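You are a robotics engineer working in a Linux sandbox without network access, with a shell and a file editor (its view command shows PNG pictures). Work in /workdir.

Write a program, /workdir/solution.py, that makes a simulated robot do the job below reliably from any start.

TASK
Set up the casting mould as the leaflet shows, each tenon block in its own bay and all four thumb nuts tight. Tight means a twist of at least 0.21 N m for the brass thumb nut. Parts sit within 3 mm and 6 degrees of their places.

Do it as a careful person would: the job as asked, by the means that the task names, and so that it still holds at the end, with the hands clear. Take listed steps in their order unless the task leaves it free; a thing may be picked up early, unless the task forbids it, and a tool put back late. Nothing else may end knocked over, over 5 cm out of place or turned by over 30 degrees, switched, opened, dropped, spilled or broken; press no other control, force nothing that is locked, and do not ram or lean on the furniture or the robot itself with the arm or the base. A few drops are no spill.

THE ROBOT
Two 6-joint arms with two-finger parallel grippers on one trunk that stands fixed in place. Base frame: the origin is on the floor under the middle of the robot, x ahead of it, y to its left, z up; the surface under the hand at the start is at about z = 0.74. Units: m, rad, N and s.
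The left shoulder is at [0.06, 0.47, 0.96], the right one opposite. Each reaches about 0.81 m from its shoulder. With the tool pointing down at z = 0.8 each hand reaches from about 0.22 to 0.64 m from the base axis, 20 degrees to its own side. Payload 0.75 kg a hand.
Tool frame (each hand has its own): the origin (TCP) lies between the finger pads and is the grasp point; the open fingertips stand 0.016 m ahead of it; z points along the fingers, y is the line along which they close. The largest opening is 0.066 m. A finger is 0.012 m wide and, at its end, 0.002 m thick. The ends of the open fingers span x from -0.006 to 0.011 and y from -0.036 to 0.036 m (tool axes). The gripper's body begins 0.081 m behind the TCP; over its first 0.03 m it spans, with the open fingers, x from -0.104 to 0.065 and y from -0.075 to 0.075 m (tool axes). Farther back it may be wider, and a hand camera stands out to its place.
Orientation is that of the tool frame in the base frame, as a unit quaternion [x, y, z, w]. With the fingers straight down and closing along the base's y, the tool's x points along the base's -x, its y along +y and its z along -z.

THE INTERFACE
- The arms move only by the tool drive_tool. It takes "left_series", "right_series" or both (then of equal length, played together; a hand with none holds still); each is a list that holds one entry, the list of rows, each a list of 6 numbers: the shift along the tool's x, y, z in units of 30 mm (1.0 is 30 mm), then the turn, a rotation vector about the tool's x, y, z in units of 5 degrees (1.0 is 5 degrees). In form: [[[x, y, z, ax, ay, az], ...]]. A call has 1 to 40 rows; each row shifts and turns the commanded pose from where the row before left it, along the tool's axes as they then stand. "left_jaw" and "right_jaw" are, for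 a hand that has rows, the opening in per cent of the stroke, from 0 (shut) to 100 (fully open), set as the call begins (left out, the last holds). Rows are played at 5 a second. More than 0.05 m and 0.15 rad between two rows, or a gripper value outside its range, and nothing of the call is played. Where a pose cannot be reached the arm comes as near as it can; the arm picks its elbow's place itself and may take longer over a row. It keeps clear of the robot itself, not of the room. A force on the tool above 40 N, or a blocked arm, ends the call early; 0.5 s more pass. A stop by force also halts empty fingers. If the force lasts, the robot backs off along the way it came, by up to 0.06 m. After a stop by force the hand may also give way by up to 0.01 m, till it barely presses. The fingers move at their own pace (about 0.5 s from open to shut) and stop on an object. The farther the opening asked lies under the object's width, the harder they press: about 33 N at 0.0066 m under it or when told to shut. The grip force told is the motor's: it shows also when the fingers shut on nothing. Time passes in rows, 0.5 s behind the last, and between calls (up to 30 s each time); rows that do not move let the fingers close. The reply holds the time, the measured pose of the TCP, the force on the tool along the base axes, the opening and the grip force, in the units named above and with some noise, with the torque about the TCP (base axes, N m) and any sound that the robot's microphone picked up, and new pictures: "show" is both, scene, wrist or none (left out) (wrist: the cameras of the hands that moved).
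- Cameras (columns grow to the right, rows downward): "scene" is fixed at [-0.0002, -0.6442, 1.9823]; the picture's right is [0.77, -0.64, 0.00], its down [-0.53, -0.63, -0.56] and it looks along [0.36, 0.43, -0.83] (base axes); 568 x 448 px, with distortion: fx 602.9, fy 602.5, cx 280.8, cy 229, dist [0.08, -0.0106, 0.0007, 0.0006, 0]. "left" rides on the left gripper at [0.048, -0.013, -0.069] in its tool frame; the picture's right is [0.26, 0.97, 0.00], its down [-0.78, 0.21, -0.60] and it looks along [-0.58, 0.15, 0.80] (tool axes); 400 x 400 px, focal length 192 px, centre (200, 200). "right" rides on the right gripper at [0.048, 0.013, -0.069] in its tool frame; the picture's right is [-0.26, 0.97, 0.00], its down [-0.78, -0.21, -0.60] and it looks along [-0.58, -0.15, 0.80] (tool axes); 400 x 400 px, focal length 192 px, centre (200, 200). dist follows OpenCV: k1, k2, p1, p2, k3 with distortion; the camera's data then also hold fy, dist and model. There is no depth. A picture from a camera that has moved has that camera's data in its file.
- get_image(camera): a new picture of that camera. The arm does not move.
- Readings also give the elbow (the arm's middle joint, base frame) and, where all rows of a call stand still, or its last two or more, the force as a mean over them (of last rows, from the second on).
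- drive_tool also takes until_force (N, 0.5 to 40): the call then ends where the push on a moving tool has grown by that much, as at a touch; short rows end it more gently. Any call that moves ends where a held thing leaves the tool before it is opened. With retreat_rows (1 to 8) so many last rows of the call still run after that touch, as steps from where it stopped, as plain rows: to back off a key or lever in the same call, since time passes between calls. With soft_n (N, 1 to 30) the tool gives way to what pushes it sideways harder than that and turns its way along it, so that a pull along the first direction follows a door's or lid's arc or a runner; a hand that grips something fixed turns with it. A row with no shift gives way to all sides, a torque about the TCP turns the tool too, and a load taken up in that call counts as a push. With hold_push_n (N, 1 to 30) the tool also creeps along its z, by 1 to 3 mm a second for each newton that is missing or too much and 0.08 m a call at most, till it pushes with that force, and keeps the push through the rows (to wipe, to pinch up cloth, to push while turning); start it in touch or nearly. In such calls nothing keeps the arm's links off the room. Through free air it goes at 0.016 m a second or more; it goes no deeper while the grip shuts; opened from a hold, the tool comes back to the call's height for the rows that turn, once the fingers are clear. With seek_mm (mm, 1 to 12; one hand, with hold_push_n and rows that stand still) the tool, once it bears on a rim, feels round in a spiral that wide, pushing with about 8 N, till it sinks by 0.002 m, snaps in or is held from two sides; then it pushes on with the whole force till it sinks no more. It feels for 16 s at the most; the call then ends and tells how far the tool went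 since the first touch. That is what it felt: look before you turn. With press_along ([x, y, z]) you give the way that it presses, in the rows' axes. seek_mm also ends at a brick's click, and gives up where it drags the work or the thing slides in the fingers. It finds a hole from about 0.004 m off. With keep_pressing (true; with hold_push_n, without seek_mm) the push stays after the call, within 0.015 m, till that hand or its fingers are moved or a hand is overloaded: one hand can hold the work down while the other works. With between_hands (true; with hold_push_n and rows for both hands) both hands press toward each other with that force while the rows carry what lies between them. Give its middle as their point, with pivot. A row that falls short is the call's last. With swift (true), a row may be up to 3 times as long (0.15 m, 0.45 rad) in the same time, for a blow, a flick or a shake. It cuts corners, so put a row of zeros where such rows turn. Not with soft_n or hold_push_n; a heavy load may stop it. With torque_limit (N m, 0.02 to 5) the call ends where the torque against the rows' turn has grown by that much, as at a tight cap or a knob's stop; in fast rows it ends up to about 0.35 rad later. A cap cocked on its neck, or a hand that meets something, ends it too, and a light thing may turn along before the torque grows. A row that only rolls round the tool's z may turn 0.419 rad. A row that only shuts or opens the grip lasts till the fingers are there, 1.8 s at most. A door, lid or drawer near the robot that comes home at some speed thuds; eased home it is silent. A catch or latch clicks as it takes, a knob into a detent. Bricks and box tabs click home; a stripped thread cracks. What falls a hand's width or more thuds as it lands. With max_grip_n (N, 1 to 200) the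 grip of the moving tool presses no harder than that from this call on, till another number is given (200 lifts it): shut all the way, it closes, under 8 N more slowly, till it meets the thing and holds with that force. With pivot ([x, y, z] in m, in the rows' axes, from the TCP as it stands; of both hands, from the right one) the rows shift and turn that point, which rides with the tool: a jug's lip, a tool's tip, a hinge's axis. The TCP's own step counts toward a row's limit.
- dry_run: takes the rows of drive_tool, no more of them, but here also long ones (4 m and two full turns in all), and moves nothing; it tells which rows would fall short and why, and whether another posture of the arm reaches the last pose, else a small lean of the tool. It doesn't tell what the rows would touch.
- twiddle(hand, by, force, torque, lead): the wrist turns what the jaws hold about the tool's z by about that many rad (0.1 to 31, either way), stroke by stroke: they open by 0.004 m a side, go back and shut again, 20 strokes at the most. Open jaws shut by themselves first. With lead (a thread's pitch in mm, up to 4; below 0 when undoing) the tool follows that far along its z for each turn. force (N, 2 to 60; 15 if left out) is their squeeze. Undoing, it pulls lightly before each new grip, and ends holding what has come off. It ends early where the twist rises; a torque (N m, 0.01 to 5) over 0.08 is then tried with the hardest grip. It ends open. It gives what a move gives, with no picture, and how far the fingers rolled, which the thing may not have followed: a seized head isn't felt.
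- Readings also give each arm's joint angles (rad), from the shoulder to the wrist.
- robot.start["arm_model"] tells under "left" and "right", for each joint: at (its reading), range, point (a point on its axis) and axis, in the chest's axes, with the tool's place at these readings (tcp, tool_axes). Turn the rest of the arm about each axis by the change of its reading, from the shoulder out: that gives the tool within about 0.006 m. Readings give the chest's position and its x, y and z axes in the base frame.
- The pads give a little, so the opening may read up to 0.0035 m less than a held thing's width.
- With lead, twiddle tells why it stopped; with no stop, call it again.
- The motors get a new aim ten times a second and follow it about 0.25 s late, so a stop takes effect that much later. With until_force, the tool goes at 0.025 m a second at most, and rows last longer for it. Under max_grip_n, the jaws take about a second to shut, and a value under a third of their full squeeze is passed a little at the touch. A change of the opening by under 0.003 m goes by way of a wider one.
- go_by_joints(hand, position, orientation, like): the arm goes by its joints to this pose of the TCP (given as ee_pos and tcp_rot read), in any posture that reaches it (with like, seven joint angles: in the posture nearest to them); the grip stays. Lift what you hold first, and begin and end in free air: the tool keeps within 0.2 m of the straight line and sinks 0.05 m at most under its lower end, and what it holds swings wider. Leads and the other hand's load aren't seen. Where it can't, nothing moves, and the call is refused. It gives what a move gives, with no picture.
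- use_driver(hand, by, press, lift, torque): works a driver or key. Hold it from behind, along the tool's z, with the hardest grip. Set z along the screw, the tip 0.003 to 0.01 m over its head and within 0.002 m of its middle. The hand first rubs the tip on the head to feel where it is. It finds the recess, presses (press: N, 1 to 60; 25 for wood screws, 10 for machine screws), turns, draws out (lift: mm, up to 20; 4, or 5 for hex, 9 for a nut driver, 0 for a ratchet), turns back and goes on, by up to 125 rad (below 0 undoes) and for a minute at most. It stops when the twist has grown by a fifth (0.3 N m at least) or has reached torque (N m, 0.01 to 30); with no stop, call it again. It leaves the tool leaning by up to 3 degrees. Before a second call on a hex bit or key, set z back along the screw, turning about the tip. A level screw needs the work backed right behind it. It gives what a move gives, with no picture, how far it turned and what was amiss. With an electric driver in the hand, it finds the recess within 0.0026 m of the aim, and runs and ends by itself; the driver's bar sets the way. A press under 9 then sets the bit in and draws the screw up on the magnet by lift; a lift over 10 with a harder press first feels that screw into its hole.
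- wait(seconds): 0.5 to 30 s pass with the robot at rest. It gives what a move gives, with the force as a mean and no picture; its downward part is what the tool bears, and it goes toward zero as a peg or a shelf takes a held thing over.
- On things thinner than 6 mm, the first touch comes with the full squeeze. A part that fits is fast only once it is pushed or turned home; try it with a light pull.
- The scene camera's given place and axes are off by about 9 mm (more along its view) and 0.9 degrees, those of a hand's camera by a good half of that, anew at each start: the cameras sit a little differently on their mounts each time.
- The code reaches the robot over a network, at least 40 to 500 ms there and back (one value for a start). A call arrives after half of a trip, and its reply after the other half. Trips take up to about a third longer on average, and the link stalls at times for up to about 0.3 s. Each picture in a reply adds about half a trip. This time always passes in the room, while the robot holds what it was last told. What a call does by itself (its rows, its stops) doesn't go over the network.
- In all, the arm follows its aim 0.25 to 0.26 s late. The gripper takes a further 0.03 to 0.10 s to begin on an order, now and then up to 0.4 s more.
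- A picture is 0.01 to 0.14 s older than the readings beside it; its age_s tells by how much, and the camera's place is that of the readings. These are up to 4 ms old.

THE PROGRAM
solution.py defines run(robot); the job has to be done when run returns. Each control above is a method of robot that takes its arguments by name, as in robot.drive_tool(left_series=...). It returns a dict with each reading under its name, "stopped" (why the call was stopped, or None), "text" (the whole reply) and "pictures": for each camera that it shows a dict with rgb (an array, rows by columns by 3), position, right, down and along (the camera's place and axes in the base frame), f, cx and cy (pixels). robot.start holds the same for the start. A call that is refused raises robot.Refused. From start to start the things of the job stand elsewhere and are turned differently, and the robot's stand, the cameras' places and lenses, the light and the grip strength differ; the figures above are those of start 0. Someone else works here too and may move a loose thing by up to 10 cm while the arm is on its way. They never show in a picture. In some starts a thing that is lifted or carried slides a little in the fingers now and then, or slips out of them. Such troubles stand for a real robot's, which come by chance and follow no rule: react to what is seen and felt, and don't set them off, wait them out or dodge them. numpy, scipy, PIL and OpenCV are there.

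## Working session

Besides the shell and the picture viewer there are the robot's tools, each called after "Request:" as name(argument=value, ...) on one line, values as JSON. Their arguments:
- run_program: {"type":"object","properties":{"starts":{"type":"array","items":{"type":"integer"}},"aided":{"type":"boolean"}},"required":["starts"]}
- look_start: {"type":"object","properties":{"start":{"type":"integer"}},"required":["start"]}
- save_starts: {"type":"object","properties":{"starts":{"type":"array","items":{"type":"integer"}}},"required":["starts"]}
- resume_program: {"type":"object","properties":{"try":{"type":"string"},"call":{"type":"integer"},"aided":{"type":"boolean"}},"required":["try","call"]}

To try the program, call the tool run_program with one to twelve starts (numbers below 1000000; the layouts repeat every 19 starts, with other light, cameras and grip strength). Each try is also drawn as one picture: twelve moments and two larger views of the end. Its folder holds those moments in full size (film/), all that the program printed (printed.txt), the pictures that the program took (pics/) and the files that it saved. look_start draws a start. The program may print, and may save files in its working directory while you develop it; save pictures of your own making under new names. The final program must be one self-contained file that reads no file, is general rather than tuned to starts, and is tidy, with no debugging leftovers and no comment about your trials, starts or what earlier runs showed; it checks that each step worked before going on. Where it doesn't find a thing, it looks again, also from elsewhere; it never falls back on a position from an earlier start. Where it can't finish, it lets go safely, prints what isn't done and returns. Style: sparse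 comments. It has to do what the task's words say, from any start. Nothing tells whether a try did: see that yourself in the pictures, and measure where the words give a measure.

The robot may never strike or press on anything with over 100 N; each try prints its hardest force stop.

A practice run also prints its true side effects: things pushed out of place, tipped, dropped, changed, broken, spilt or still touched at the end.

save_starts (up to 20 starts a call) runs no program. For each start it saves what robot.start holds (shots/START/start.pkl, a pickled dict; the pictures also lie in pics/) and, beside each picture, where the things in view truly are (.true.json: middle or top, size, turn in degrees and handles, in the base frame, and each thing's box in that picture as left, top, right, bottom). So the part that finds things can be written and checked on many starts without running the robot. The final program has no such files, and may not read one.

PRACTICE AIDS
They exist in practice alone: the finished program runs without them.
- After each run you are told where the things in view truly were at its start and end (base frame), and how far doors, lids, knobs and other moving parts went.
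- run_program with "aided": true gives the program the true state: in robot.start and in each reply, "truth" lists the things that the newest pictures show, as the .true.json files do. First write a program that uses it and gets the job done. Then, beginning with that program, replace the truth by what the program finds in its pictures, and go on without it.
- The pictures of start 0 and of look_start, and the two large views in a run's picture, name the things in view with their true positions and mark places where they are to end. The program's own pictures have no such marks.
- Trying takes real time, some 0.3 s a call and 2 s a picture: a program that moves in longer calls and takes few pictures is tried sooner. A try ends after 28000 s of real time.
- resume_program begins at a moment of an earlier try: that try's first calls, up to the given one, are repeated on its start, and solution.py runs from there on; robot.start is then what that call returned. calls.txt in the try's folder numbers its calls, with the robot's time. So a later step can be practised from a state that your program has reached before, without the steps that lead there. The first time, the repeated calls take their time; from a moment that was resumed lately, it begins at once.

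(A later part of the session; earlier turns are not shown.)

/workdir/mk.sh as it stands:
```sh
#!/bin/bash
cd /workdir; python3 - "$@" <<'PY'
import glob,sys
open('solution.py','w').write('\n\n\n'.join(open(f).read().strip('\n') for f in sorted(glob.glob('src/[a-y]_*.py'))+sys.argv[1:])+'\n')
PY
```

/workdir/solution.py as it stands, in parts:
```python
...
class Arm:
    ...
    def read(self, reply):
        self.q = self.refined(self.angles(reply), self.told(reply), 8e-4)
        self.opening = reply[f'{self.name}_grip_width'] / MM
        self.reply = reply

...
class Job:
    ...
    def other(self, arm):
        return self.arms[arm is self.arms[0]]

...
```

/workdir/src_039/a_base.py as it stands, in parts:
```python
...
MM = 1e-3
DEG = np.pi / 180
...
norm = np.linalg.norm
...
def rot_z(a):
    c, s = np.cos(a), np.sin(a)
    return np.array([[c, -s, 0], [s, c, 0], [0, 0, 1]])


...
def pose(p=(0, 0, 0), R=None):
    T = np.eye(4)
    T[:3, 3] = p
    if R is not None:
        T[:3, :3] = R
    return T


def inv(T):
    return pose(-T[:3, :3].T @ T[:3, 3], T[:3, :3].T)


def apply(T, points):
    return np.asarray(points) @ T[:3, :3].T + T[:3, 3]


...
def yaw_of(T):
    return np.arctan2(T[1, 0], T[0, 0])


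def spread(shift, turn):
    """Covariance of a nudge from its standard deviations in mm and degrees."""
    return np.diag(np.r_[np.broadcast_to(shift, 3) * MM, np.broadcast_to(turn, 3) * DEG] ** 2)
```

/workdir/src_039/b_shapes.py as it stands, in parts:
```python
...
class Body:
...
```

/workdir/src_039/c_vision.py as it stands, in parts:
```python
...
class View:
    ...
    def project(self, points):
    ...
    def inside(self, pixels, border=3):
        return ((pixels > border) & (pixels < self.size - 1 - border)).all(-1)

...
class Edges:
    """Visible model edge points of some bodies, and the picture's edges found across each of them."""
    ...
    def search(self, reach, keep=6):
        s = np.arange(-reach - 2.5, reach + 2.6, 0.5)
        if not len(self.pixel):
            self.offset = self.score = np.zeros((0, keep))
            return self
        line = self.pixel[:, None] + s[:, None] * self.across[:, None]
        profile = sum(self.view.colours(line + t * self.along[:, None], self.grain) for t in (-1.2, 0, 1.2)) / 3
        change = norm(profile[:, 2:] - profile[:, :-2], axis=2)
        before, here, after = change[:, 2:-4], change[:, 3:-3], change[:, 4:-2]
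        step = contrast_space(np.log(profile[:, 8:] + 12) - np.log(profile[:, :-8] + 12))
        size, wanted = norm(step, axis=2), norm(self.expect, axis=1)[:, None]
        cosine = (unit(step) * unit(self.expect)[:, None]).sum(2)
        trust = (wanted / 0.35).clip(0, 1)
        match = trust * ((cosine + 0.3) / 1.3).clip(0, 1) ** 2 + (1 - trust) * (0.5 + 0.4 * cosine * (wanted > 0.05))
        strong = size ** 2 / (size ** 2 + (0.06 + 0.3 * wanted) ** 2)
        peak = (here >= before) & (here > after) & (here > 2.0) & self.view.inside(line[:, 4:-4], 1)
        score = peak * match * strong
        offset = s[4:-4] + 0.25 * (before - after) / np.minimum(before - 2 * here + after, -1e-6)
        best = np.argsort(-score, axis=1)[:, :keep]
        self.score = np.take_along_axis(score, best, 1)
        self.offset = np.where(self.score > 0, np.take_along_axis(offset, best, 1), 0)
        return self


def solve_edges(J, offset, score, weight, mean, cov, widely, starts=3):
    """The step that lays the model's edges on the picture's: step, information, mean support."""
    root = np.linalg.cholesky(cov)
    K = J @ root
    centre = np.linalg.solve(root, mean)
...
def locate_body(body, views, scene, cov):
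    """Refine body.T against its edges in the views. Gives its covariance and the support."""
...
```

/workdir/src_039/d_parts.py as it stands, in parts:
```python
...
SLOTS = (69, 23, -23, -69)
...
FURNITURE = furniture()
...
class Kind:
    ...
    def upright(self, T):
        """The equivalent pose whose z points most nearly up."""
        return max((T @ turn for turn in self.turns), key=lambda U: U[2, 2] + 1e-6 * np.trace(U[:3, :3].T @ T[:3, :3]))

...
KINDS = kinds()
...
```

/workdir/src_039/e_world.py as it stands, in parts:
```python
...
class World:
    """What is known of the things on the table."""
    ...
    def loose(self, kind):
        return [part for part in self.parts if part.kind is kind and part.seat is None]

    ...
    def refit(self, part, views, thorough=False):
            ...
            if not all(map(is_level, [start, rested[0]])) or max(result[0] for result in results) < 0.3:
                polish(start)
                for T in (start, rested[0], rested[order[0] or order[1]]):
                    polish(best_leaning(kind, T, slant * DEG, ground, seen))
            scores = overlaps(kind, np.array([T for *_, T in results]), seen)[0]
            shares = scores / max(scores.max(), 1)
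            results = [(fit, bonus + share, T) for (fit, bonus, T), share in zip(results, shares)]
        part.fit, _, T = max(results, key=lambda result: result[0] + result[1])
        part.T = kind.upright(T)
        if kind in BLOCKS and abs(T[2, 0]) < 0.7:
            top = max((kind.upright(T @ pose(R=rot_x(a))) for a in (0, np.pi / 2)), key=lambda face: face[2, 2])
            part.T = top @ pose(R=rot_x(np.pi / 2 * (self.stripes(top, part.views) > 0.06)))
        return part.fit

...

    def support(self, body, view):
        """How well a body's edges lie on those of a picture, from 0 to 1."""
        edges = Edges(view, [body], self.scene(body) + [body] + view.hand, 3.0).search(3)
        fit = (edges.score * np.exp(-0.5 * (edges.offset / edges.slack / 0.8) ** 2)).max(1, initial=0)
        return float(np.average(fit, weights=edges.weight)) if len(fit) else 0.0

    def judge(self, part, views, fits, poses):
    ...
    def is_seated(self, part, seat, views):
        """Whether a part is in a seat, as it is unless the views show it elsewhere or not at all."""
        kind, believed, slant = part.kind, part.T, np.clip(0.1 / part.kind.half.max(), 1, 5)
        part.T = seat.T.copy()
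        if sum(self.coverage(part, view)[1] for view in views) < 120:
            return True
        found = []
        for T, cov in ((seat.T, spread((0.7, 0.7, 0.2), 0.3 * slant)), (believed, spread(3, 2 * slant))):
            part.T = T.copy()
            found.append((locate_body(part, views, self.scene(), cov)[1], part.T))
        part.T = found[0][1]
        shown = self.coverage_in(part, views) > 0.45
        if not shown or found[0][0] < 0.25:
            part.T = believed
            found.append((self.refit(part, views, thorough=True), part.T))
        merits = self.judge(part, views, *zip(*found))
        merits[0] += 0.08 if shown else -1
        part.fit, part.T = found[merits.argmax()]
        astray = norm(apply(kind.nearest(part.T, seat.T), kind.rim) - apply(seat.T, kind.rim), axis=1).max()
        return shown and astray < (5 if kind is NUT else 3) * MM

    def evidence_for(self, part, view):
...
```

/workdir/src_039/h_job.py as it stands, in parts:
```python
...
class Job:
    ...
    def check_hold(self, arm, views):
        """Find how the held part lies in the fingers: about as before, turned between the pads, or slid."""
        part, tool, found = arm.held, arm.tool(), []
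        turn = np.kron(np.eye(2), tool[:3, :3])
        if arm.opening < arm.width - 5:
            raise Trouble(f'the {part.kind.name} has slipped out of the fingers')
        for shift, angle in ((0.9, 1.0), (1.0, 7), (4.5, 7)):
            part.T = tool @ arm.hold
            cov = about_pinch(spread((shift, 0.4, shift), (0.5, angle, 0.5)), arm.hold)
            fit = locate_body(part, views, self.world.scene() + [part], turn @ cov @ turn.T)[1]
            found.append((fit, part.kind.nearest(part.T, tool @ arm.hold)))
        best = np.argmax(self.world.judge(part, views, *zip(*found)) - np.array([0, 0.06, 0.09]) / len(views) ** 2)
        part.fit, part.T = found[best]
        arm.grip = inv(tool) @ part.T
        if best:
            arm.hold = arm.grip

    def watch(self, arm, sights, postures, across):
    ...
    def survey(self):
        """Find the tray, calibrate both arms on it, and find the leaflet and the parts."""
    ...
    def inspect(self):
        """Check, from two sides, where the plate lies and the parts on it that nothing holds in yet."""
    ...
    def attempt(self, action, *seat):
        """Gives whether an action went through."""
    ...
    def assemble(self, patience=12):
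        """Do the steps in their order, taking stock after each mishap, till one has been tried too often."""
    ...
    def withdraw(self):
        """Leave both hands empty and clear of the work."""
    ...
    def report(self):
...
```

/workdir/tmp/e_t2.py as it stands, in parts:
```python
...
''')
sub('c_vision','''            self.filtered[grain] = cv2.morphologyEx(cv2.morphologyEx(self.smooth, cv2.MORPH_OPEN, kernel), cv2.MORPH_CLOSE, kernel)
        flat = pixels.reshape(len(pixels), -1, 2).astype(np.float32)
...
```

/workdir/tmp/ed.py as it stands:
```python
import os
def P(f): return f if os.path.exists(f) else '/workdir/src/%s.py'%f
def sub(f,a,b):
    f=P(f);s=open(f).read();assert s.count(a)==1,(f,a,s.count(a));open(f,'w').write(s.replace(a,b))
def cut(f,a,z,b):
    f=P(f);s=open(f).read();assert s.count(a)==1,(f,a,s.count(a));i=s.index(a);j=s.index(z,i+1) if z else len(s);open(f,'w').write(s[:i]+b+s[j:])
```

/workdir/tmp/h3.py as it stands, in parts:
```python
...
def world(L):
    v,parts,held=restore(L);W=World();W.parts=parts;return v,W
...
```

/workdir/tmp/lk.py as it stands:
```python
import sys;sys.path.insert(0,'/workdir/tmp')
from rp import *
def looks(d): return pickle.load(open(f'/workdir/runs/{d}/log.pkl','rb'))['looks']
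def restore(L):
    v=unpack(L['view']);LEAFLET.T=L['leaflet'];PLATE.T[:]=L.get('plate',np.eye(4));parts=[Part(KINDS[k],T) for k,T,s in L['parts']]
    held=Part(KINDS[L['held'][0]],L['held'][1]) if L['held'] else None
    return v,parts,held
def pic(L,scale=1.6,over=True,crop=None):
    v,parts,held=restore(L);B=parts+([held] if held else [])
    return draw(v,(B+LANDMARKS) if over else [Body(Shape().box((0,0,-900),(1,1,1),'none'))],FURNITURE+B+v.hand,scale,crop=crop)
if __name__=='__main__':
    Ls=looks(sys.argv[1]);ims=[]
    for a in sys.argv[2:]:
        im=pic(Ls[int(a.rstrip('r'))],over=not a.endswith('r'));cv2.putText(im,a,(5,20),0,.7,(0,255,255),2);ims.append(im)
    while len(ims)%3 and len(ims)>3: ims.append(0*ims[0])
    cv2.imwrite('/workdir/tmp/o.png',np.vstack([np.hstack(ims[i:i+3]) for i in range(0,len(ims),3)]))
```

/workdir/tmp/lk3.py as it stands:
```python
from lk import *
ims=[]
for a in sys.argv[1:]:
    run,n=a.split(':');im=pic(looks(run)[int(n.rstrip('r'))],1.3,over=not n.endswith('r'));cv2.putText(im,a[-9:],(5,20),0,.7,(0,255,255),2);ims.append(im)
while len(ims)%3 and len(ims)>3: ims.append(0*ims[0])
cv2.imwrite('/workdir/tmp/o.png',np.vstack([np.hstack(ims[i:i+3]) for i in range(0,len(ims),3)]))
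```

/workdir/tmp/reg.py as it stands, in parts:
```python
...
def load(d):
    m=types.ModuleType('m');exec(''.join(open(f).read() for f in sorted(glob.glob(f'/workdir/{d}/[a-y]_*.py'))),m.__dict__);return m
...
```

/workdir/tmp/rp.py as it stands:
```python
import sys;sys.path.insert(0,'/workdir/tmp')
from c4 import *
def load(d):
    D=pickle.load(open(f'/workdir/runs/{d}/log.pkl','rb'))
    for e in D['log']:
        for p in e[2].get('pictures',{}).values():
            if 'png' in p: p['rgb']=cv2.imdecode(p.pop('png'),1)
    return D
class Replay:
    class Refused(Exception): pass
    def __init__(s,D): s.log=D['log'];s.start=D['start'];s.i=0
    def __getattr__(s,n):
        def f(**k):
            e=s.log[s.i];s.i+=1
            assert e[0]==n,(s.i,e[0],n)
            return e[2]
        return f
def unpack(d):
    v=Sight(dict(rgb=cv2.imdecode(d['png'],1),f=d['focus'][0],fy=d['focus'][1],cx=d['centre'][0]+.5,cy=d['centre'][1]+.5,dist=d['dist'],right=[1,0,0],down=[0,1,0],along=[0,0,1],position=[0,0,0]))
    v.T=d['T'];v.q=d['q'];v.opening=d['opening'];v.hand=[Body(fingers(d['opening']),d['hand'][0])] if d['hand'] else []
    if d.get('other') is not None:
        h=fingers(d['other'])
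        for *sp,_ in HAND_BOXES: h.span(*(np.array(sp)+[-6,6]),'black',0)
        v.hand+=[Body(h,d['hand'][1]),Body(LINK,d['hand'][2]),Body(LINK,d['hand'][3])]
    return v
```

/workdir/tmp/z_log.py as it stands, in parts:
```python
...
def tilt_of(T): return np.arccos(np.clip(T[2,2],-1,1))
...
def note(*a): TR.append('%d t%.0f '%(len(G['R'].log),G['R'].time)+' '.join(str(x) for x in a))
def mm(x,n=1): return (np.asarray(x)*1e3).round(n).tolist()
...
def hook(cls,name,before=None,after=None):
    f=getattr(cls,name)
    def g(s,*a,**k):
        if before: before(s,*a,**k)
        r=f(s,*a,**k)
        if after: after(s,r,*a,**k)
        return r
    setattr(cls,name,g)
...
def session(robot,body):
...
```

```bash
cd /workdir/tmp; cat > fl1.py <<'E'
from lk import *
import glob
FLIP=pose(R=rot_z(np.pi))
def slot_rows(wall,view,scene):
    edges=Edges(view,[wall],scene+[wall]+view.hand,3.0).search(3)
    if not len(edges.point): return np.zeros((0,4))
    x,y,z=apply(inv(wall.T),edges.point).T/MM
    in_slot=(np.abs(x[:,None]-np.array(SLOTS)).min(1)<5.6)&(y>0)
    fit=(edges.score*np.exp(-0.5*(edges.offset/edges.slack/0.8)**2)).max(1,initial=0)
    return np.column_stack([fit,edges.weight,np.abs(z)>22.9,y])[in_slot]
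def both(wall,views,scene):
    T0=wall.T;out=[]
    for T in (T0,T0@FLIP):
        wall.T=T;f=locate_body(wall,views,scene+[wall],spread(1.0,0.5))[1]
        out.append((f,np.vstack([slot_rows(wall,v,scene) for v in views])))
    wall.T=T0
    return out
if __name__=='__main__':
  R=[]
  for run in sys.argv[2:]:
    Ls=looks(run);cnt=collections.Counter()
    for n,L in enumerate(Ls):
        nb=sum(s and KINDS[k] is BAY_WALL for k,T,s in L['parts']);nbar=sum(s and KINDS[k] is BAR for k,T,s in L['parts'])
        if nbar: break
        v,parts,held=restore(L)
        C=[(p,'seat%d'%nb if s else 'loose') for p,(k,T,s) in zip(parts,L['parts']) if p.kind is END_WALL]+([(held,'held')] if held and held.kind is END_WALL else [])
        for p,tag in C:
            if tag!='held':
                px=v.project(apply(p.T,p.kind.rim));d=norm(p.T[:3,3]-v.T[:3,3])
                if v.inside(px).mean()<.3 or d>.33 or (p.T[:3,3]-v.T[:3,3])@v.T[:3,2]<.03: continue
                cnt[tag]+=1
                if cnt[tag]%3!=1: continue
            scene=FURNITURE+[q for q in parts+([held] if held else []) if q is not p]
            R.append((run,n,tag,both(p,[v],scene)))
  pickle.dump(R,open(sys.argv[1],'wb'))
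E
export OPENBLAS_NUM_THREADS=1; cd /workdir; A=$(cd runs; ls -d 038_*); B=$(cd runs; ls -d 036_*); time (python3 tmp/fl1.py tmp/fl_a.pkl $A & python3 tmp/fl1.py tmp/fl_b.pkl $B; wait)
cat > tmp/fl2.py <<'E'
import pickle,numpy as np,collections,sys
R=sum((pickle.load(open('/workdir/tmp/fl_%s.pkl'%k,'rb')) for k in 'ab'),[])
def S(r,b,top=None):
    m=np.ones(len(r),bool) if top is None else r[:,2]==top
    return ((r[m,0]-b)*r[m,1]).sum()
for name,f in (('fit',lambda a:a[0]),('all .05',lambda a:S(a[1],.05)),('all .1',lambda a:S(a[1],.1)),('all .15',lambda a:S(a[1],.15)),('top .1',lambda a:S(a[1],.1,1)),('top .15',lambda a:S(a[1],.15,1))):
    D=collections.defaultdict(list)
    for run,n,tag,(a,b) in R: D[tag].append(f(a)-f(b))
    print(name)
    for t in sorted(D): d=np.array(D[t]);print('  ',t,len(d),'neg',(d<0).sum(),np.percentile(d,[0,1,5,25,50,75]).round(2))
E
python3 tmp/fl2.py
```

```text
fit
   held 440 neg 40 [-0.1  -0.08 -0.03  0.04  0.15  0.18]
   loose 207 neg 33 [-0.26 -0.13 -0.08  0.    0.02  0.15]
   seat0 154 neg 19 [-0.64 -0.32 -0.04  0.    0.06  0.12]
   seat1 120 neg 9 [-0.54 -0.13 -0.01  0.02  0.06  0.13]
   seat2 112 neg 16 [-0.11 -0.08 -0.03  0.02  0.08  0.16]
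   seat3 81 neg 16 [-0.17 -0.15 -0.08  0.01  0.08  0.22]
   seat4 195 neg 14 [-0.23 -0.07 -0.01  0.06  0.12  0.2 ]
all .05
   held 440 neg 0 [ 2.37  3.72 10.39 21.02 26.99 33.49]
   loose 207 neg 2 [-4.52  0.    0.    0.   12.37 24.7 ]
   seat0 154 neg 1 [-0.05  0.    0.    5.47 15.9  26.73]
   seat1 120 neg 0 [ 0.    0.    0.    4.97 15.21 21.26]
   seat2 112 neg 1 [-0.    0.    0.    5.94  9.01 11.71]
   seat3 81 neg 0 [0.   0.   0.01 2.06 3.69 4.89]
   seat4 195 neg 4 [-5.18 -0.29  0.    3.08  6.17  9.29]
all .1
   held 440 neg 0 [ 4.64  6.98 12.28 19.35 25.01 31.85]
   loose 207 neg 1 [-13.02   0.     0.     0.    10.56  23.7 ]
   seat0 154 neg 1 [-0.12  0.    0.    4.7  14.72 23.97]
   seat1 120 neg 0 [ 0.    0.    0.    6.13 13.9  19.77]
   seat2 112 neg 0 [ 0.    0.    0.46  6.08  8.48 10.51]
   seat3 81 neg 0 [0.   0.   0.02 3.24 4.27 6.92]
   seat4 195 neg 2 [-0.28 -0.    0.    3.81  6.13  9.21]
all .15
   held 440 neg 0 [ 3.13  9.41 12.02 18.1  23.3  30.15]
   loose 207 neg 1 [-24.9    0.     0.     0.     9.66  22.67]
   seat0 154 neg 1 [-0.18  0.    0.    5.47 13.36 21.04]
   seat1 120 neg 0 [ 0.    0.    0.    7.11 12.73 18.18]
   seat2 112 neg 0 [ 0.    0.    0.47  6.16  7.99 10.21]
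   seat3 81 neg 0 [0.   0.   0.04 2.79 4.37 8.99]
   seat4 195 neg 1 [-0.43  0.    0.    4.27  6.47  9.34]
top .1
   held 440 neg 0 [ 0.83  1.96  2.47  4.7  11.36 19.2 ]
   loose 207 neg 3 [-2.22 -0.17  0.    0.    1.45 13.84]
   seat0 154 neg 0 [0.   0.   0.   1.82 5.74 7.4 ]
   seat1 120 neg 0 [0.   0.   0.   2.28 5.61 7.59]
   seat2 112 neg 2 [-0.31 -0.21  0.    2.04  3.4   4.08]
   seat3 81 neg 0 [0.   0.   0.   0.55 1.4  2.1 ]
   seat4 195 neg 6 [-1.33 -1.    0.    0.98  2.69  4.52]
top .15
   held 440 neg 0 [ 0.72  1.95  2.38  4.42 11.55 19.1 ]
   loose 207 neg 3 [-1.67 -0.18  0.    0.    1.35 13.76]
   seat0 154 neg 0 [0.   0.   0.   1.89 5.72 7.48]
   seat1 120 neg 0 [0.   0.   0.   2.33 5.72 7.78]
   seat2 112 neg 2 [-0.31 -0.19  0.    2.01  3.48  4.25]
   seat3 81 neg 0 [0.   0.   0.   0.59 1.57 2.23]
   seat4 195 neg 5 [-1.2  -0.78  0.    1.07  2.91  5.  ]
real	0m29.714s
user	0m52.905s
sys	0m1.318s
```

```bash
cd /workdir; cat >> tmp/fl2.py <<'E'
f=lambda a:S(a[1],.1)
for run,n,tag,(a,b) in R:
    if f(a)-f(b)<-.1: print(run,n,tag,round(f(a),1),round(f(b),1),round(a[0],2),round(b[0],2))
E
python3 tmp/fl2.py | tail -5
```

```text
   seat3 81 neg 0 [0.   0.   0.   0.59 1.57 2.23]
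   seat4 195 neg 5 [-1.2  -0.78  0.    1.07  2.91  5.  ]
036_start64 89 seat4 -0.3 0.0 0.0 0.0
036_start71 200 seat0 -0.1 0.0 0.0 0.0
036_start73 35 loose -13.0 0.0 0.16 0.42
```

```bash
cd /workdir; grep -n "look#3[3-8] " -A2 runs/036_start73/trace.txt | cut -c1-200 | head -30; python3 tmp/lk3.py 036_start73:35 036_start73:35r 036_start73:36
```

```text
108:188 t325  look#33 cam [0.57] dr [0.1] pl [-0.4, 0.8, 0.1]
109:192 t334  look#34 cam [0.49] dr [0.2] pl [-0.2, 0.3, -0.1]
110-192 t334 SNAP end wall at (0, 83) mm on the plate
111-192 t334 plan end wall [150.0, 265.0, 17.0] tilt81 left c16.2 lean10 [-0.0, -1.0, 0.0] stop
112:194 t348  look#35 cam [0.43] dr [0.5] pl [0.1, 0.8, 0.1]
113-194 t348  confirm True fit0.46 [-3.9, -10.2, 0.6][2.2, -175.0, -4.0]
114-194 t348 plan end wall [146.0, 255.0, 18.0] tilt86 left c16.2 lean9 [0.0, -1.0, -0.0] stop
115:196 t364  look#36 cam [0.58] dr [0.1] pl [0.1, 0.8, 0.1]
116-196 t364  confirm True fit0.57 [-0.1, 2.3, -6.3][0.3, -2.2, -0.0]
117-200 t373  land [2.9, 1.8, 1.0]
--
120:209 t394  look#37 cam [0.58] dr [0.1] pl [-0.3, 0.9, 0.1]
121:213 t403  look#38 cam [0.52] dr [0.2] pl [-0.3, 0.4, -0.0]
122-213 t403 SNAP end wall at (0, 83) mm on the plate
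123-213 t403 plan end wall [146.0, 257.0, 11.0] tilt84 left c16.3 lean8 [-0.0, -2.0, 0.0] stop
```

View /workdir/tmp/o.png

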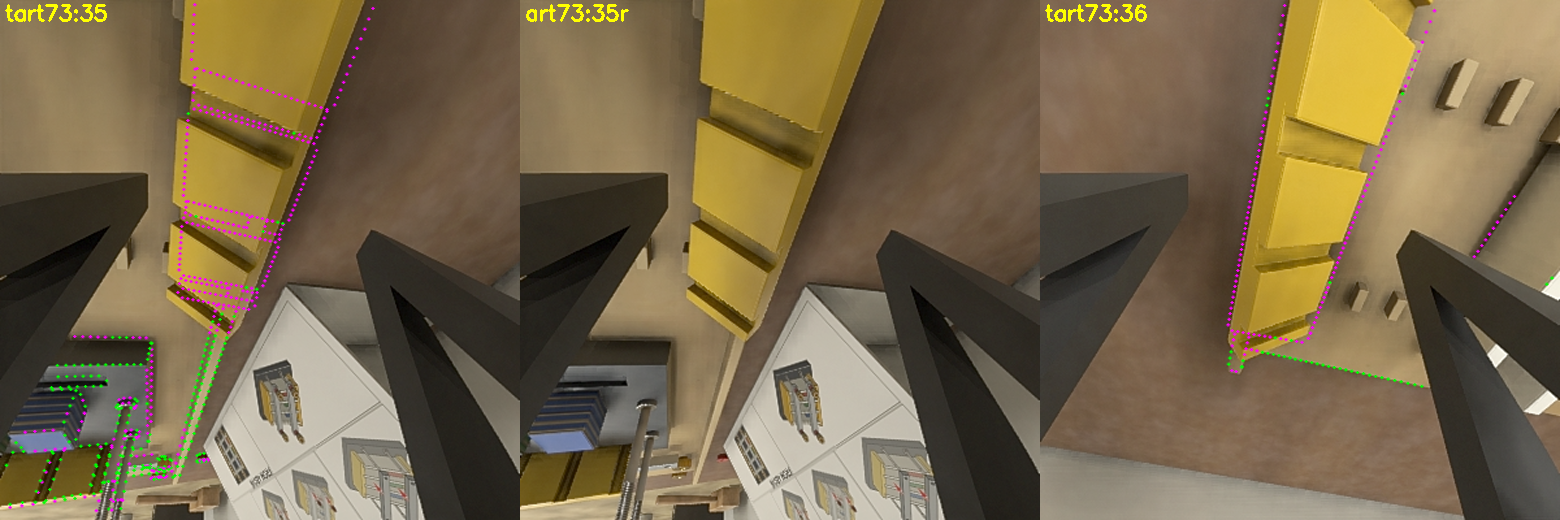

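```bash
cd /workdir/tmp; cat > p1.py <<'E'
from ed import *
sub('c_vision','''        self.offset = np.where(self.score > 0, np.take_along_axis(offset, best, 1), 0)
        return self
''','''        self.offset = np.where(self.score > 0, np.take_along_axis(offset, best, 1), 0)
        return self

    def support(self):
        """How well each point lies on an edge of the picture, from 0 to 1."""
        self.search(3)
        return (self.score * np.exp(-0.5 * (self.offset / self.slack / 0.8) ** 2)).max(1, initial=0)
''')
sub('e_world','''        edges = Edges(view, [body], self.scene(body) + [body] + view.hand, 3.0).search(3)
        fit = (edges.score * np.exp(-0.5 * (edges.offset / edges.slack / 0.8) ** 2)).max(1, initial=0)
        return float(np.average(fit, weights=edges.weight)) if len(fit) else 0.0
''','''        edges = Edges(view, [body], self.scene(body) + [body] + view.hand, 3.0)
        return float(np.average(edges.support(), weights=edges.weight)) if len(edges.point) else 0.0
''')
sub('e_world','''    def support(self, body, view):
''','''    def check_slots(self, wall, views):
        """Turn an end wall round if the views show its slots on its other side. Gives whether they do."""
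        believed, scene, merits = wall.T, self.scene(wall) + [wall], np.zeros(2)
        turn = np.kron(np.eye(2), believed[:3, :3])
        for k in range(2):
            wall.T = believed @ pose(R=rot_z(k * np.pi))
            locate_body(wall, views, scene, turn @ spread((4, 1, 1), 0.5) @ turn.T)
            for view in views:
                edges = Edges(view, [wall], scene + view.hand, 3.0)
                x, y, _ = apply(inv(wall.T), edges.point).T / MM
                in_slot = (np.abs(x[:, None] - SLOTS).min(1) < 5.6) & (y > 0)
                merits[k] += (edges.support() - 0.1) * edges.weight @ in_slot
        backward = merits[1] > merits[0] + 2
        wall.T = wall.T if backward else believed
        return backward

    def support(self, body, view):
''')
sub('e_world','''        part.T = kind.upright(T)
        if kind in BLOCKS and abs''','''        part.T = kind.upright(T)
        if kind is END_WALL:
            self.check_slots(part, views)
        elif kind in BLOCKS and abs''')
sub('e_world','''        part.fit, part.T = found[merits.argmax()]
        astray''','''        part.fit, part.T = found[merits.argmax()]
        if kind is END_WALL:
            self.check_slots(part, views)
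        astray''')
sub('h_job','''        part.fit, part.T = found[best]
        arm.grip = inv(tool) @ part.T
        if best:
            arm.hold''','''        part.fit, part.T = found[best]
        backward = part.kind is END_WALL and self.world.check_slots(part, views)
        arm.grip = inv(tool) @ part.T
        if best or backward:
            arm.hold''')
E
python3 p1.py; cat > fl3.py <<'E'
from lk import *
FLIP=pose(R=rot_z(np.pi))
D=collections.defaultdict(lambda:np.zeros(4,int))
for run in sys.argv[1:]:
    Ls=looks(run);cnt=collections.Counter()
    for n,L in enumerate(Ls):
        nb=sum(s and KINDS[k] is BAY_WALL for k,T,s in L['parts']);nbar=sum(s and KINDS[k] is BAR for k,T,s in L['parts'])
        if nbar: break
        v,parts,held=restore(L);W=World();W.parts=parts
        C=[(p,'seat%d'%nb if s else 'loose') for p,(k,T,s) in zip(parts,L['parts']) if p.kind is END_WALL]+([(held,'held')] if held and held.kind is END_WALL else [])
        hand=v.hand
        for p,tag in C:
            v.hand=hand+([Body(held.shape,held.T)] if held and held is not p else [])
            if tag!='held':
                px=v.project(apply(p.T,p.kind.rim));d=norm(p.T[:3,3]-v.T[:3,3])
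                if v.inside(px).mean()<.05 or d>.5 or (p.T[:3,3]-v.T[:3,3])@v.T[:3,2]<.03: continue
            T=p.T;a=W.check_slots(p,[v]);p.T=T@FLIP;b=W.check_slots(p,[v]);p.T=T
            D[tag]+=[1,a,b,0]
            if a: print('false flip',run,n,tag)
            if tag=='held' and not b: print('missed',run,n)
for t in sorted(D): print(t,'n, false flips, caught',D[t][:3])
E
export OPENBLAS_NUM_THREADS=1; cd /workdir; A=$(cd runs; ls -d 038_*); B=$(cd runs; ls -d 036_*); time (python3 tmp/fl3.py $A > tmp/a.txt & python3 tmp/fl3.py $B > tmp/b.txt; wait); cat tmp/a.txt tmp/b.txt
```

```text
held n, false flips, caught [160   0 160]
loose n, false flips, caught [447   0 235]
seat0 n, false flips, caught [266   0 194]
seat1 n, false flips, caught [182   0 137]
seat2 n, false flips, caught [202   0 154]
seat3 n, false flips, caught [184   0 119]
seat4 n, false flips, caught [409   0 318]
false flip 036_start64 50 seat0
false flip 036_start73 36 loose
false flip 036_start73 40 loose
held n, false flips, caught [280   0 280]
loose n, false flips, caught [438   2 259]
seat0 n, false flips, caught [393   1 288]
seat1 n, false flips, caught [205   0 153]
seat2 n, false flips, caught [173   0 129]
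seat3 n, false flips, caught [188   0 110]
seat4 n, false flips, caught [289   0 221]
real	2m3.927s
user	3m48.703s
sys	0m1.301s
```

```bash
cd /workdir; grep -n "look#\(4[89]\|5[0-2]\) " -A2 runs/036_start64/trace.txt | cut -c1-220 | head -24; python3 tmp/lk3.py 036_start64:50 036_start64:50r 036_start73:40
```

```text
143:232 t395  look#48 cam [0.57, 0.47] dr [0.5, 0.1] pl [-1.1, 0.1, -0.1] held[0.68, 0.68, 0.68][0.75, 0.75, 0.75] [-0.3, 0.1, 0.2][0.0, -0.1, 0.1] at [65.9, 9.9, 85.3] w9.0
144-232 t395   slots [67.7, -0.3] -0.11 ['[-0.3, -0.2, 0.1][0.7, 0.0, 0.3]', '[-0.3, -0.2, -0.0][0.6, -0.0, 0.1]']
145-234 t400  land [1.3, 1.2]
--
147:237 t402  look#50 cam [0.55, 0.46] dr [1.5, 0.1] pl [-1.8, 0.1, -0.0] held[0.67, 0.67, 0.67][0.75, 0.75, 0.75] [0.4, -0.0, -0.4][-0.1, 0.0, -0.1] at [65.7, 0.3, 76.8] w9.0
148-237 t402   sunk [7.1, 7.8, 6.6, 7.3]
149-237 t402   in [7.1, 7.8, 6.6, 7.3] y 0.5 sway 2.3
150:242 t407  look#52 cam [0.51, 0.45] dr [1.1, 0.1] pl [-1.6, 0.1, -0.1]
151-242 t407  SEATED bay wall at (69, 0) mm on the plate [0.69, 0.45][0.76, 0.46] 
152-242 t407 SNAP bay wall at (23, 0) mm on the plate
```

View /workdir/tmp/o.png

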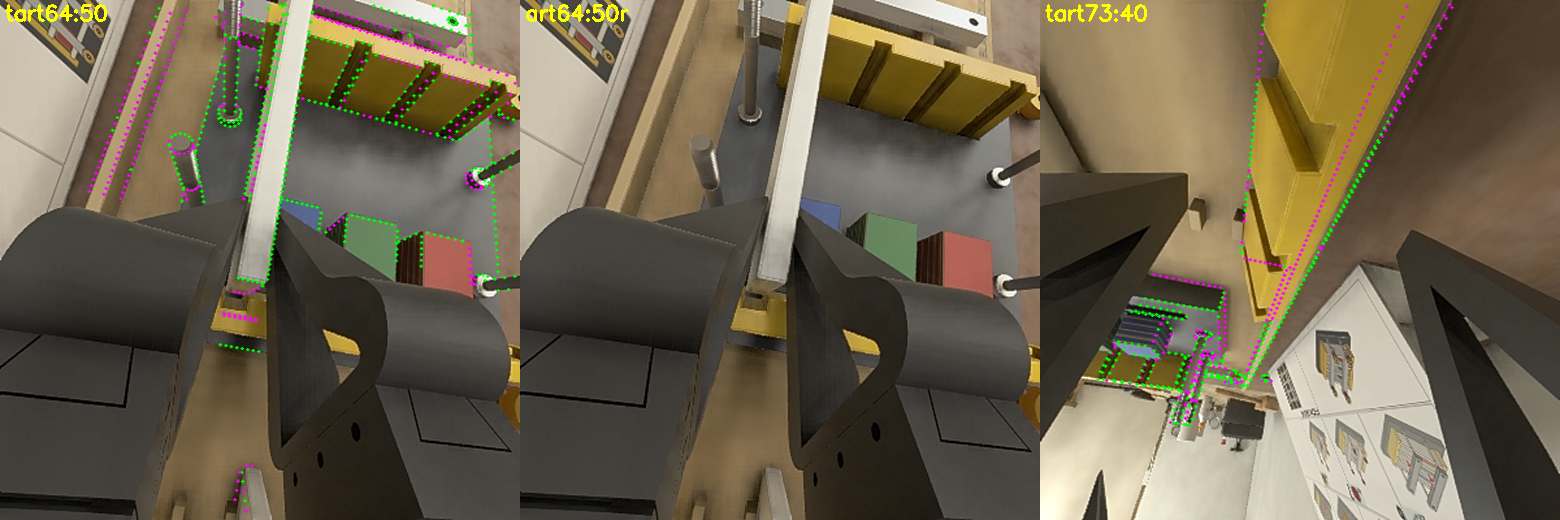

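```bash
cd /workdir/tmp; python3 - <<'E'
from ed import *
sub('e_world','merits[1] > merits[0] + 2','merits[1] > merits[0] + 3')
E
cd /workdir; export OPENBLAS_NUM_THREADS=1; (python3 tmp/fl3.py 036_start64 036_start73 036_start71 036_start72 > tmp/a.txt & python3 tmp/fl3.py 038_start45 038_start47 038_start49 038_start52 > tmp/b.txt; wait); cat tmp/a.txt tmp/b.txt
cat >> tmp/z_log.py <<'E'
hook(World,'check_slots',after=lambda s,r,w,v:r and note('  FLIPPED',mm(w.T[:3,3],0),'yaw%.0f'%(yaw_of(w.T)/DEG),'tilt%.0f'%(tilt_of(w.T)/DEG),len(v)))
E
cat > tmp/x_flip.py <<'E'
G['cap']=1100
def body(job):
    job.survey()
    real=World.check_slots
    blind=lambda *a:False
    job.seats=job.steps[1]+job.steps[2][:1]
    job.steps[-1]=[]
    def flip():
        for p in job.world.loose(END_WALL):
            if p.racked: p.T=p.T@pose(R=rot_z(np.pi))
    # first wall: goes in backwards, and is only then looked at
    flip();World.check_slots=blind
    job.attempt(job.fill,job.steps[1][0])
    World.check_slots=real
    note('PHASE inspect');job.inspect()
    # second wall stays wrongly believed till it is in the hand
    job.assemble()
    job.withdraw(); job.report()
def run(robot): session(robot,body)
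E
./mk.sh tmp/z_log.py tmp/x_flip.py; grep -n "steps\[-1\]" tmp/z_log.py | cut -c1-120
```

```text
false flip 036_start64 50 seat0
false flip 036_start73 36 loose
false flip 036_start73 40 loose
held n, false flips, caught [172   0 172]
loose n, false flips, caught [173   2 116]
seat0 n, false flips, caught [203   1 141]
seat1 n, false flips, caught [60  0 42]
seat2 n, false flips, caught [55  0 38]
seat3 n, false flips, caught [65  0 26]
seat4 n, false flips, caught [104   0  81]
held n, false flips, caught [61  0 61]
loose n, false flips, caught [142   0  98]
seat0 n, false flips, caught [81  0 56]
seat1 n, false flips, caught [60  0 42]
seat2 n, false flips, caught [67  0 53]
seat3 n, false flips, caught [57  0 30]
seat4 n, false flips, caught [96  0 56]
87:    builtins.print('seated',sum(s.part is not None for st in job.steps for s in st),'stages',[s.stage for s in job.st
102:hook(Job,'tighten',lambda s,seat:snap(s,'tighten '+str(seat)),lambda s,r,seat:note('NUT twist %.2f'%seat.twist,[x.st
```

```bash
cd /workdir/tmp; python3 - <<'E'
from ed import *
sub('e_world','''        if kind is END_WALL:
            self.check_slots(part, views)
        astray''','''        if kind is END_WALL and not any(other.kind is BAY_WALL and other.seat for other in self.parts):
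            self.check_slots(part, views)
        astray''')
E
cd /workdir; ./mk.sh tmp/z_log.py tmp/x_flip.py; python3 -c "import ast;ast.parse(open('solution.py').read())"
```

```text
(no output)
```

Request:
run_program(starts=[1901,1902,1906,1907], aided=true)

```text
start 1901: the program ran to its end; ended at 237 s after 135 calls; force stops 0; side effects: none; picture: runs/040_start1901/film.png
truly, at the start (base frame, m): red tenon block middle [0.307, -0.15, 0.756], turned -5.0 degrees; green tenon block middle [0.391, -0.24, 0.768], turned 58.0 degrees; blue tenon block middle [0.521, -0.268, 0.768], turned -22.0 degrees; yellow end wall middle [0.581, 0.277, 0.775], turned -90.0 degrees; yellow end wall middle [0.628, 0.277, 0.775], turned -90.0 degrees; white bay wall middle [0.397, 0.277, 0.773], turned -90.0 degrees; white bay wall middle [0.442, 0.277, 0.773], turned -90.0 degrees; white bay wall middle [0.487, 0.277, 0.773], turned -90.0 degrees; white bay wall middle [0.532, 0.277, 0.773], turned -90.0 degrees; aluminium clamp bar middle [0.51, -0.127, 0.768], turned -90.0 degrees; aluminium clamp bar middle [0.51, -0.183, 0.768], turned -90.0 degrees; thick red washer middle [0.409, -0.327, 0.756], turned -58.0 degrees; thick red washer middle [0.497, -0.409, 0.744], turned 18.0 degrees; thick red washer middle [0.466, -0.333, 0.756], turned 65.0 degrees; thick red washer middle [0.425, -0.438, 0.744], turned -112.0 degrees; brass thumb nut middle [0.343, -0.377, 0.748], turned -104.0 degrees
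truly, at the end (base frame, m): red tenon block middle [0.307, -0.15, 0.756], turned -5.0 degrees; green tenon block middle [0.391, -0.24, 0.768], turned 58.0 degrees; blue tenon block middle [0.521, -0.268, 0.768], turned -22.0 degrees; yellow end wall middle [0.494, -0.061, 0.792], turned 180.0 degrees; yellow end wall middle [0.495, 0.104, 0.792], turned 0.0 degrees; white bay wall middle [0.397, 0.277, 0.773], turned -90.0 degrees; white bay wall middle [0.564, 0.022, 0.795], turned -90.0 degrees; white bay wall middle [0.487, 0.277, 0.773], turned -90.0 degrees; white bay wall middle [0.532, 0.277, 0.773], turned -90.0 degrees; aluminium clamp bar middle [0.51, -0.127, 0.768], turned -90.0 degrees; aluminium clamp bar middle [0.51, -0.183, 0.768], turned -90.0 degrees; thick red washer middle [0.409, -0.327, 0.756], turned -58.0 degrees; thick red washer middle [0.497, -0.409, 0.744], turned 18.0 degrees; thick red washer middle [0.466, -0.333, 0.756], turned 65.0 degrees; thick red washer middle [0.425, -0.438, 0.744], turned -112.0 degrees; brass thumb nut middle [0.343, -0.377, 0.748], turned -104.0 degrees
seated 3 stages [] troubles 0 cpu 26

start 1902: the program ran to its end; ended at 206 s after 122 calls; force stops 0; side effects: none; picture: runs/040_start1902/film.png
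truly, at the start (base frame, m): red tenon block middle [0.401, -0.195, 0.768], turned 93.0 degrees; green tenon block middle [0.46, -0.172, 0.768], turned -60.0 degrees; blue tenon block middle [0.701, -0.173, 0.756], turned -110.0 degrees; yellow end wall middle [0.581, 0.377, 0.775], turned -90.0 degrees; yellow end wall middle [0.629, 0.462, 0.775], turned -91.0 degrees; white bay wall middle [0.397, 0.377, 0.773], turned -90.0 degrees; white bay wall middle [0.442, 0.377, 0.773], turned -90.0 degrees; white bay wall middle [0.487, 0.377, 0.773], turned -90.0 degrees; white bay wall middle [0.532, 0.377, 0.773], turned -90.0 degrees; aluminium clamp bar middle [0.51, -0.027, 0.768], turned -90.0 degrees; aluminium clamp bar middle [0.562, -0.277, 0.746], turned 88.0 degrees; thick red washer middle [0.327, -0.14, 0.744], turned 8.0 degrees; thick red washer middle [0.539, -0.065, 0.756], turned -103.0 degrees; thick red washer middle [0.417, -0.097, 0.756], turned -11.0 degrees; thick red washer middle [0.564, -0.188, 0.756], turned -40.0 degrees; brass thumb nut middle [0.359, -0.024, 0.751], turned 128.0 degrees
truly, at the end (base frame, m): red tenon block middle [0.401, -0.195, 0.768], turned 93.0 degrees; green tenon block middle [0.46, -0.172, 0.768], turned -60.0 degrees; blue tenon block middle [0.701, -0.173, 0.756], turned -110.0 degrees; yellow end wall middle [0.495, 0.039, 0.792], turned 180.0 degrees; yellow end wall middle [0.495, 0.205, 0.792], turned 0.0 degrees; white bay wall middle [0.564, 0.121, 0.795], turned 90.0 degrees; white bay wall middle [0.442, 0.377, 0.773], turned -90.0 degrees; white bay wall middle [0.487, 0.377, 0.773], turned -90.0 degrees; white bay wall middle [0.532, 0.377, 0.773], turned -90.0 degrees; aluminium clamp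 bar middle [0.51, -0.027, 0.768], turned -90.0 degrees; aluminium clamp bar middle [0.562, -0.277, 0.746], turned 88.0 degrees; thick red washer middle [0.327, -0.14, 0.744], turned 8.0 degrees; thick red washer middle [0.539, -0.065, 0.756], turned -103.0 degrees; thick red washer middle [0.417, -0.097, 0.756], turned -11.0 degrees; thick red washer middle [0.564, -0.188, 0.756], turned -40.0 degrees; brass thumb nut middle [0.359, -0.024, 0.751], turned 128.0 degrees
seated 3 stages [] troubles 0 cpu 26

start 1906: the program ran to its end; ended at 61 s after 31 calls; force stops 0; side effects: none; picture: runs/040_start1906/film.png
truly, at the start (base frame, m): red tenon block middle [0.333, -0.305, 0.756], turned 85.0 degrees; green tenon block middle [0.519, -0.177, 0.768], turned -40.0 degrees; blue tenon block middle [0.718, -0.184, 0.756], turned -59.0 degrees; yellow end wall middle [0.581, 0.327, 0.775], turned -90.0 degrees; yellow end wall middle [0.628, 0.327, 0.775], turned -90.0 degrees; white bay wall middle [0.397, 0.327, 0.773], turned -90.0 degrees; white bay wall middle [0.442, 0.327, 0.773], turned -90.0 degrees; white bay wall middle [0.487, 0.327, 0.773], turned -90.0 degrees; white bay wall middle [0.532, 0.327, 0.773], turned -90.0 degrees; aluminium clamp bar middle [0.51, -0.077, 0.768], turned -90.0 degrees; aluminium clamp bar middle [0.641, -0.397, 0.746], turned 96.0 degrees; thick red washer middle [0.376, -0.36, 0.744], turned 57.0 degrees; thick red washer middle [0.592, -0.14, 0.756], turned -158.0 degrees; thick red washer middle [0.229, -0.018, 0.744], turned -112.0 degrees; thick red washer middle [0.335, -0.225, 0.744], turned 11.0 degrees; brass thumb nut middle [0.445, -0.291, 0.76], turned 128.0 degrees
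truly, at the end (base frame, m): red tenon block middle [0.333, -0.305, 0.756], turned 85.0 degrees; green tenon block middle [0.519, -0.177, 0.768], turned -40.0 degrees; blue tenon block middle [0.718, -0.184, 0.756], turned -59.0 degrees; yellow end wall middle [0.581, 0.327, 0.775], turned -90.0 degrees; yellow end wall middle [0.628, 0.327, 0.775], turned -90.0 degrees; white bay wall middle [0.397, 0.327, 0.773], turned -90.0 degrees; white bay wall middle [0.442, 0.327, 0.773], turned -90.0 degrees; white bay wall middle [0.487, 0.327, 0.773], turned -90.0 degrees; white bay wall middle [0.532, 0.327, 0.773], turned -90.0 degrees; aluminium clamp bar middle [0.51, -0.077, 0.768], turned -90.0 degrees; aluminium clamp bar middle [0.641, -0.397, 0.746], turned 96.0 degrees; thick red washer middle [0.376, -0.36, 0.744], turned 57.0 degrees; thick red washer middle [0.592, -0.14, 0.756], turned -158.0 degrees; thick red washer middle [0.229, -0.018, 0.744], turned -112.0 degrees; thick red washer middle [0.335, -0.225, 0.744], turned 11.0 degrees; brass thumb nut middle [0.445, -0.291, 0.76], turned 128.0 degrees
EXC StopIteration()
seated 0 stages [] troubles 0 cpu 9

start 1907: the program ran to its end; ended at 264 s after 156 calls; force stops 0; side effects: none; picture: runs/040_start1907/film.png
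truly, at the start (base frame, m): red tenon block middle [0.378, -0.036, 0.756], turned 110.0 degrees; green tenon block middle [0.738, -0.293, 0.756], turned -76.0 degrees; blue tenon block middle [0.373, -0.219, 0.756], turned -4.0 degrees; yellow end wall middle [0.631, 0.277, 0.775], turned -90.0 degrees; yellow end wall middle [0.678, 0.277, 0.775], turned -90.0 degrees; white bay wall middle [0.447, 0.277, 0.773], turned -90.0 degrees; white bay wall middle [0.492, 0.277, 0.773], turned -90.0 degrees; white bay wall middle [0.537, 0.277, 0.773], turned -90.0 degrees; white bay wall middle [0.582, 0.277, 0.773], turned -90.0 degrees; aluminium clamp bar middle [0.56, -0.127, 0.768], turned -90.0 degrees; aluminium clamp bar middle [0.56, -0.183, 0.768], turned -90.0 degrees; thick red washer middle [0.504, -0.446, 0.744], turned 161.0 degrees; thick red washer middle [0.338, -0.346, 0.744], turned -175.0 degrees; thick red washer middle [0.599, -0.268, 0.756], turned 48.0 degrees; thick red washer middle [0.537, -0.387, 0.744], turned 57.0 degrees; brass thumb nut middle [0.372, -0.142, 0.748], turned 172.0 degrees
truly, at the end (base frame, m): red tenon block middle [0.378, -0.036, 0.756], turned 110.0 degrees; green tenon block middle [0.738, -0.293, 0.756], turned -76.0 degrees; blue tenon block middle [0.373, -0.219, 0.756], turned -4.0 degrees; yellow end wall middle [0.545, -0.061, 0.792], turned -180.0 degrees; yellow end wall middle [0.545, 0.105, 0.792], turned 0.0 degrees; white bay wall middle [0.614, 0.022, 0.795], turned -90.0 degrees; white bay wall middle [0.492, 0.277, 0.773], turned -90.0 degrees; white bay wall middle [0.537, 0.277, 0.773], turned -90.0 degrees; white bay wall middle [0.582, 0.277, 0.773], turned -90.0 degrees; aluminium clamp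 bar middle [0.56, -0.127, 0.768], turned -90.0 degrees; aluminium clamp bar middle [0.56, -0.183, 0.768], turned -90.0 degrees; thick red washer middle [0.504, -0.446, 0.744], turned 161.0 degrees; thick red washer middle [0.338, -0.346, 0.744], turned -175.0 degrees; thick red washer middle [0.599, -0.268, 0.756], turned 48.0 degrees; thick red washer middle [0.537, -0.387, 0.744], turned 57.0 degrees; brass thumb nut middle [0.372, -0.142, 0.748], turned 172.0 degrees
seated 3 stages [] troubles 0 cpu 34
```

```bash
cd /workdir; tail -15 runs/040_start1906/trace.txt | cut -c1-200; for s in 1901 1902 1907; do echo == $s; grep -E "FLIPPED|PHASE|SEATED|plan |TROUBLE|SNAP|put down" runs/040_start$s/trace.txt | cut -c1-170; done
```

```text
  File "solution.py", line 2511, in fill
    plan, part = self.approach(seat)
                 ~~~~~~~~~~~~~^^^^^^
  File "solution.py", line 2254, in approach
    plan, part = self.choose(seat)
                 ~~~~~~~~~~~^^^^^^
  File "solution.py", line 2777, in g
    r=f(s,*a,**k)
  File "solution.py", line 2237, in choose
    plan = plan_for(self.arms, part, self.vacancy(part, seat), self.world.scene(part))
                                     ~~~~~~~~~~~~^^^^^^^^^^^^
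  File "solution.py", line 2231, in vacancy
    return next(seat for seat in [*first, *self.seats] if seat.kind is part.kind and not seat.part)
StopIteration

== 1901
29 t40 SNAP end wall at (0, -83) mm on the plate
29 t40 plan end wall [86.0, 255.0, 23.0] tilt0 left c2.5 lean0 [0.0, -0.0, 8.0] stop
31 t53 plan end wall [86.0, 256.0, 23.0] tilt0 left c2.4 lean0 [-0.0, -0.0, 8.0] stop
40 t72 put down
49 t89 PHASE inspect
54 t100 SNAP end wall at (0, -83) mm on the plate
54 t100 plan end wall [-185.0, 38.0, 11.0] tilt0 right c0.3 lean20 [-0.0, -0.0, 8.0] direct
78 t138  SEATED end wall at (0, -83) mm on the plate [0.53, 0.53][0.61, 0.61] 
78 t138 SNAP end wall at (0, 83) mm on the plate
78 t138 plan end wall [133.0, 255.0, 23.0] tilt0 left c1.8 lean7 [8.0, -0.0, 8.0] direct
80 t146 plan end wall [133.0, 255.0, 23.0] tilt0 left c0.8 lean20 [8.0, 0.0, 8.0] direct
108 t193  SEATED end wall at (0, 83) mm on the plate [0.48, 0.48][0.58, 0.58] 
108 t193 SNAP bay wall at (69, 0) mm on the plate
108 t193 plan bay wall [-53.0, 256.0, 21.0] tilt0 left c1.9 lean40 [36.0, -0.0, 7.0] direct
133 t228  SEATED bay wall at (69, 0) mm on the plate [0.74, 0.49][0.81, 0.51] 
== 1902
29 t41 SNAP end wall at (0, -83) mm on the plate
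29 t41 plan end wall [86.0, 255.0, 23.0] tilt0 left c0.4 lean20 [-8.0, 0.0, 8.0] direct
31 t55 plan end wall [86.0, 255.0, 23.0] tilt0 left c0.4 lean20 [-8.0, -0.0, 8.0] direct
59 t103  SEATED end wall at (0, -83) mm on the plate [0.55, 0.54][0.64, 0.64] 
59 t103 PHASE inspect
64 t113 SNAP end wall at (0, 83) mm on the plate
64 t113 plan end wall [133.0, 256.0, 23.0] tilt0 left c0.4 lean10 [0.0, 0.0, 8.0] direct
66 t117 plan end wall [136.0, 325.0, 28.0] tilt2 left c0.2 lean2 [-0.0, -0.0, 8.0] direct
68 t119 plan end wall [134.0, 341.0, 23.0] tilt0 left c0.3 lean0 [0.0, 0.0, 8.0] direct
92 t156  SEATED end wall at (0, 83) mm on the plate [0.51, 0.5][0.59, 0.59] 
92 t156 SNAP bay wall at (69, 0) mm on the plate
92 t156 plan bay wall [-98.0, 255.0, 21.0] tilt0 left c0.7 lean30 [-0.0, -0.0, 7.0] direct
117 t194  SEATED bay wall at (69, 0) mm on the plate [0.74, 0.46][0.82, 0.49] 
== 1907
29 t39 SNAP end wall at (0, -83) mm on the plate
29 t39 plan end wall [87.0, 256.0, 22.0] tilt0 left c3.3 lean30 [-8.0, 0.0, 8.0] stop
31 t51 plan end wall [86.0, 256.0, 23.0] tilt0 left c3.3 lean30 [8.0, 0.0, 8.0] stop
42 t67 put down
50 t81 PHASE inspect
56 t94 SNAP end wall at (0, -83) mm on the plate
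56 t94 plan end wall [-224.0, 117.0, 11.0] tilt0 right c0.6 lean30 [0.0, 0.0, 8.0] direct
88 t143  SEATED end wall at (0, -83) mm on the plate [0.54, 0.54][0.62, 0.62] 
88 t143 SNAP end wall at (0, 83) mm on the plate
88 t143 plan end wall [133.0, 256.0, 23.0] tilt0 left c5.5 lean31 [-39.0, 0.0, 8.0] stop
90 t151 plan end wall [134.0, 256.0, 23.0] tilt0 left c4.1 lean31 [8.0, 0.0, 15.0] direct
124 t205  SEATED end wall at (0, 83) mm on the plate [0.5, 0.5][0.59, 0.59] 
124 t205 SNAP bay wall at (69, 0) mm on the plate
124 t205 plan bay wall [-98.0, 256.0, 21.0] tilt0 left c4.9 lean50 [55.0, 0.0, 7.0] direct
151 t252  SEATED bay wall at (69, 0) mm on the plate [0.76, 0.36][0.83, 0.36] 
```

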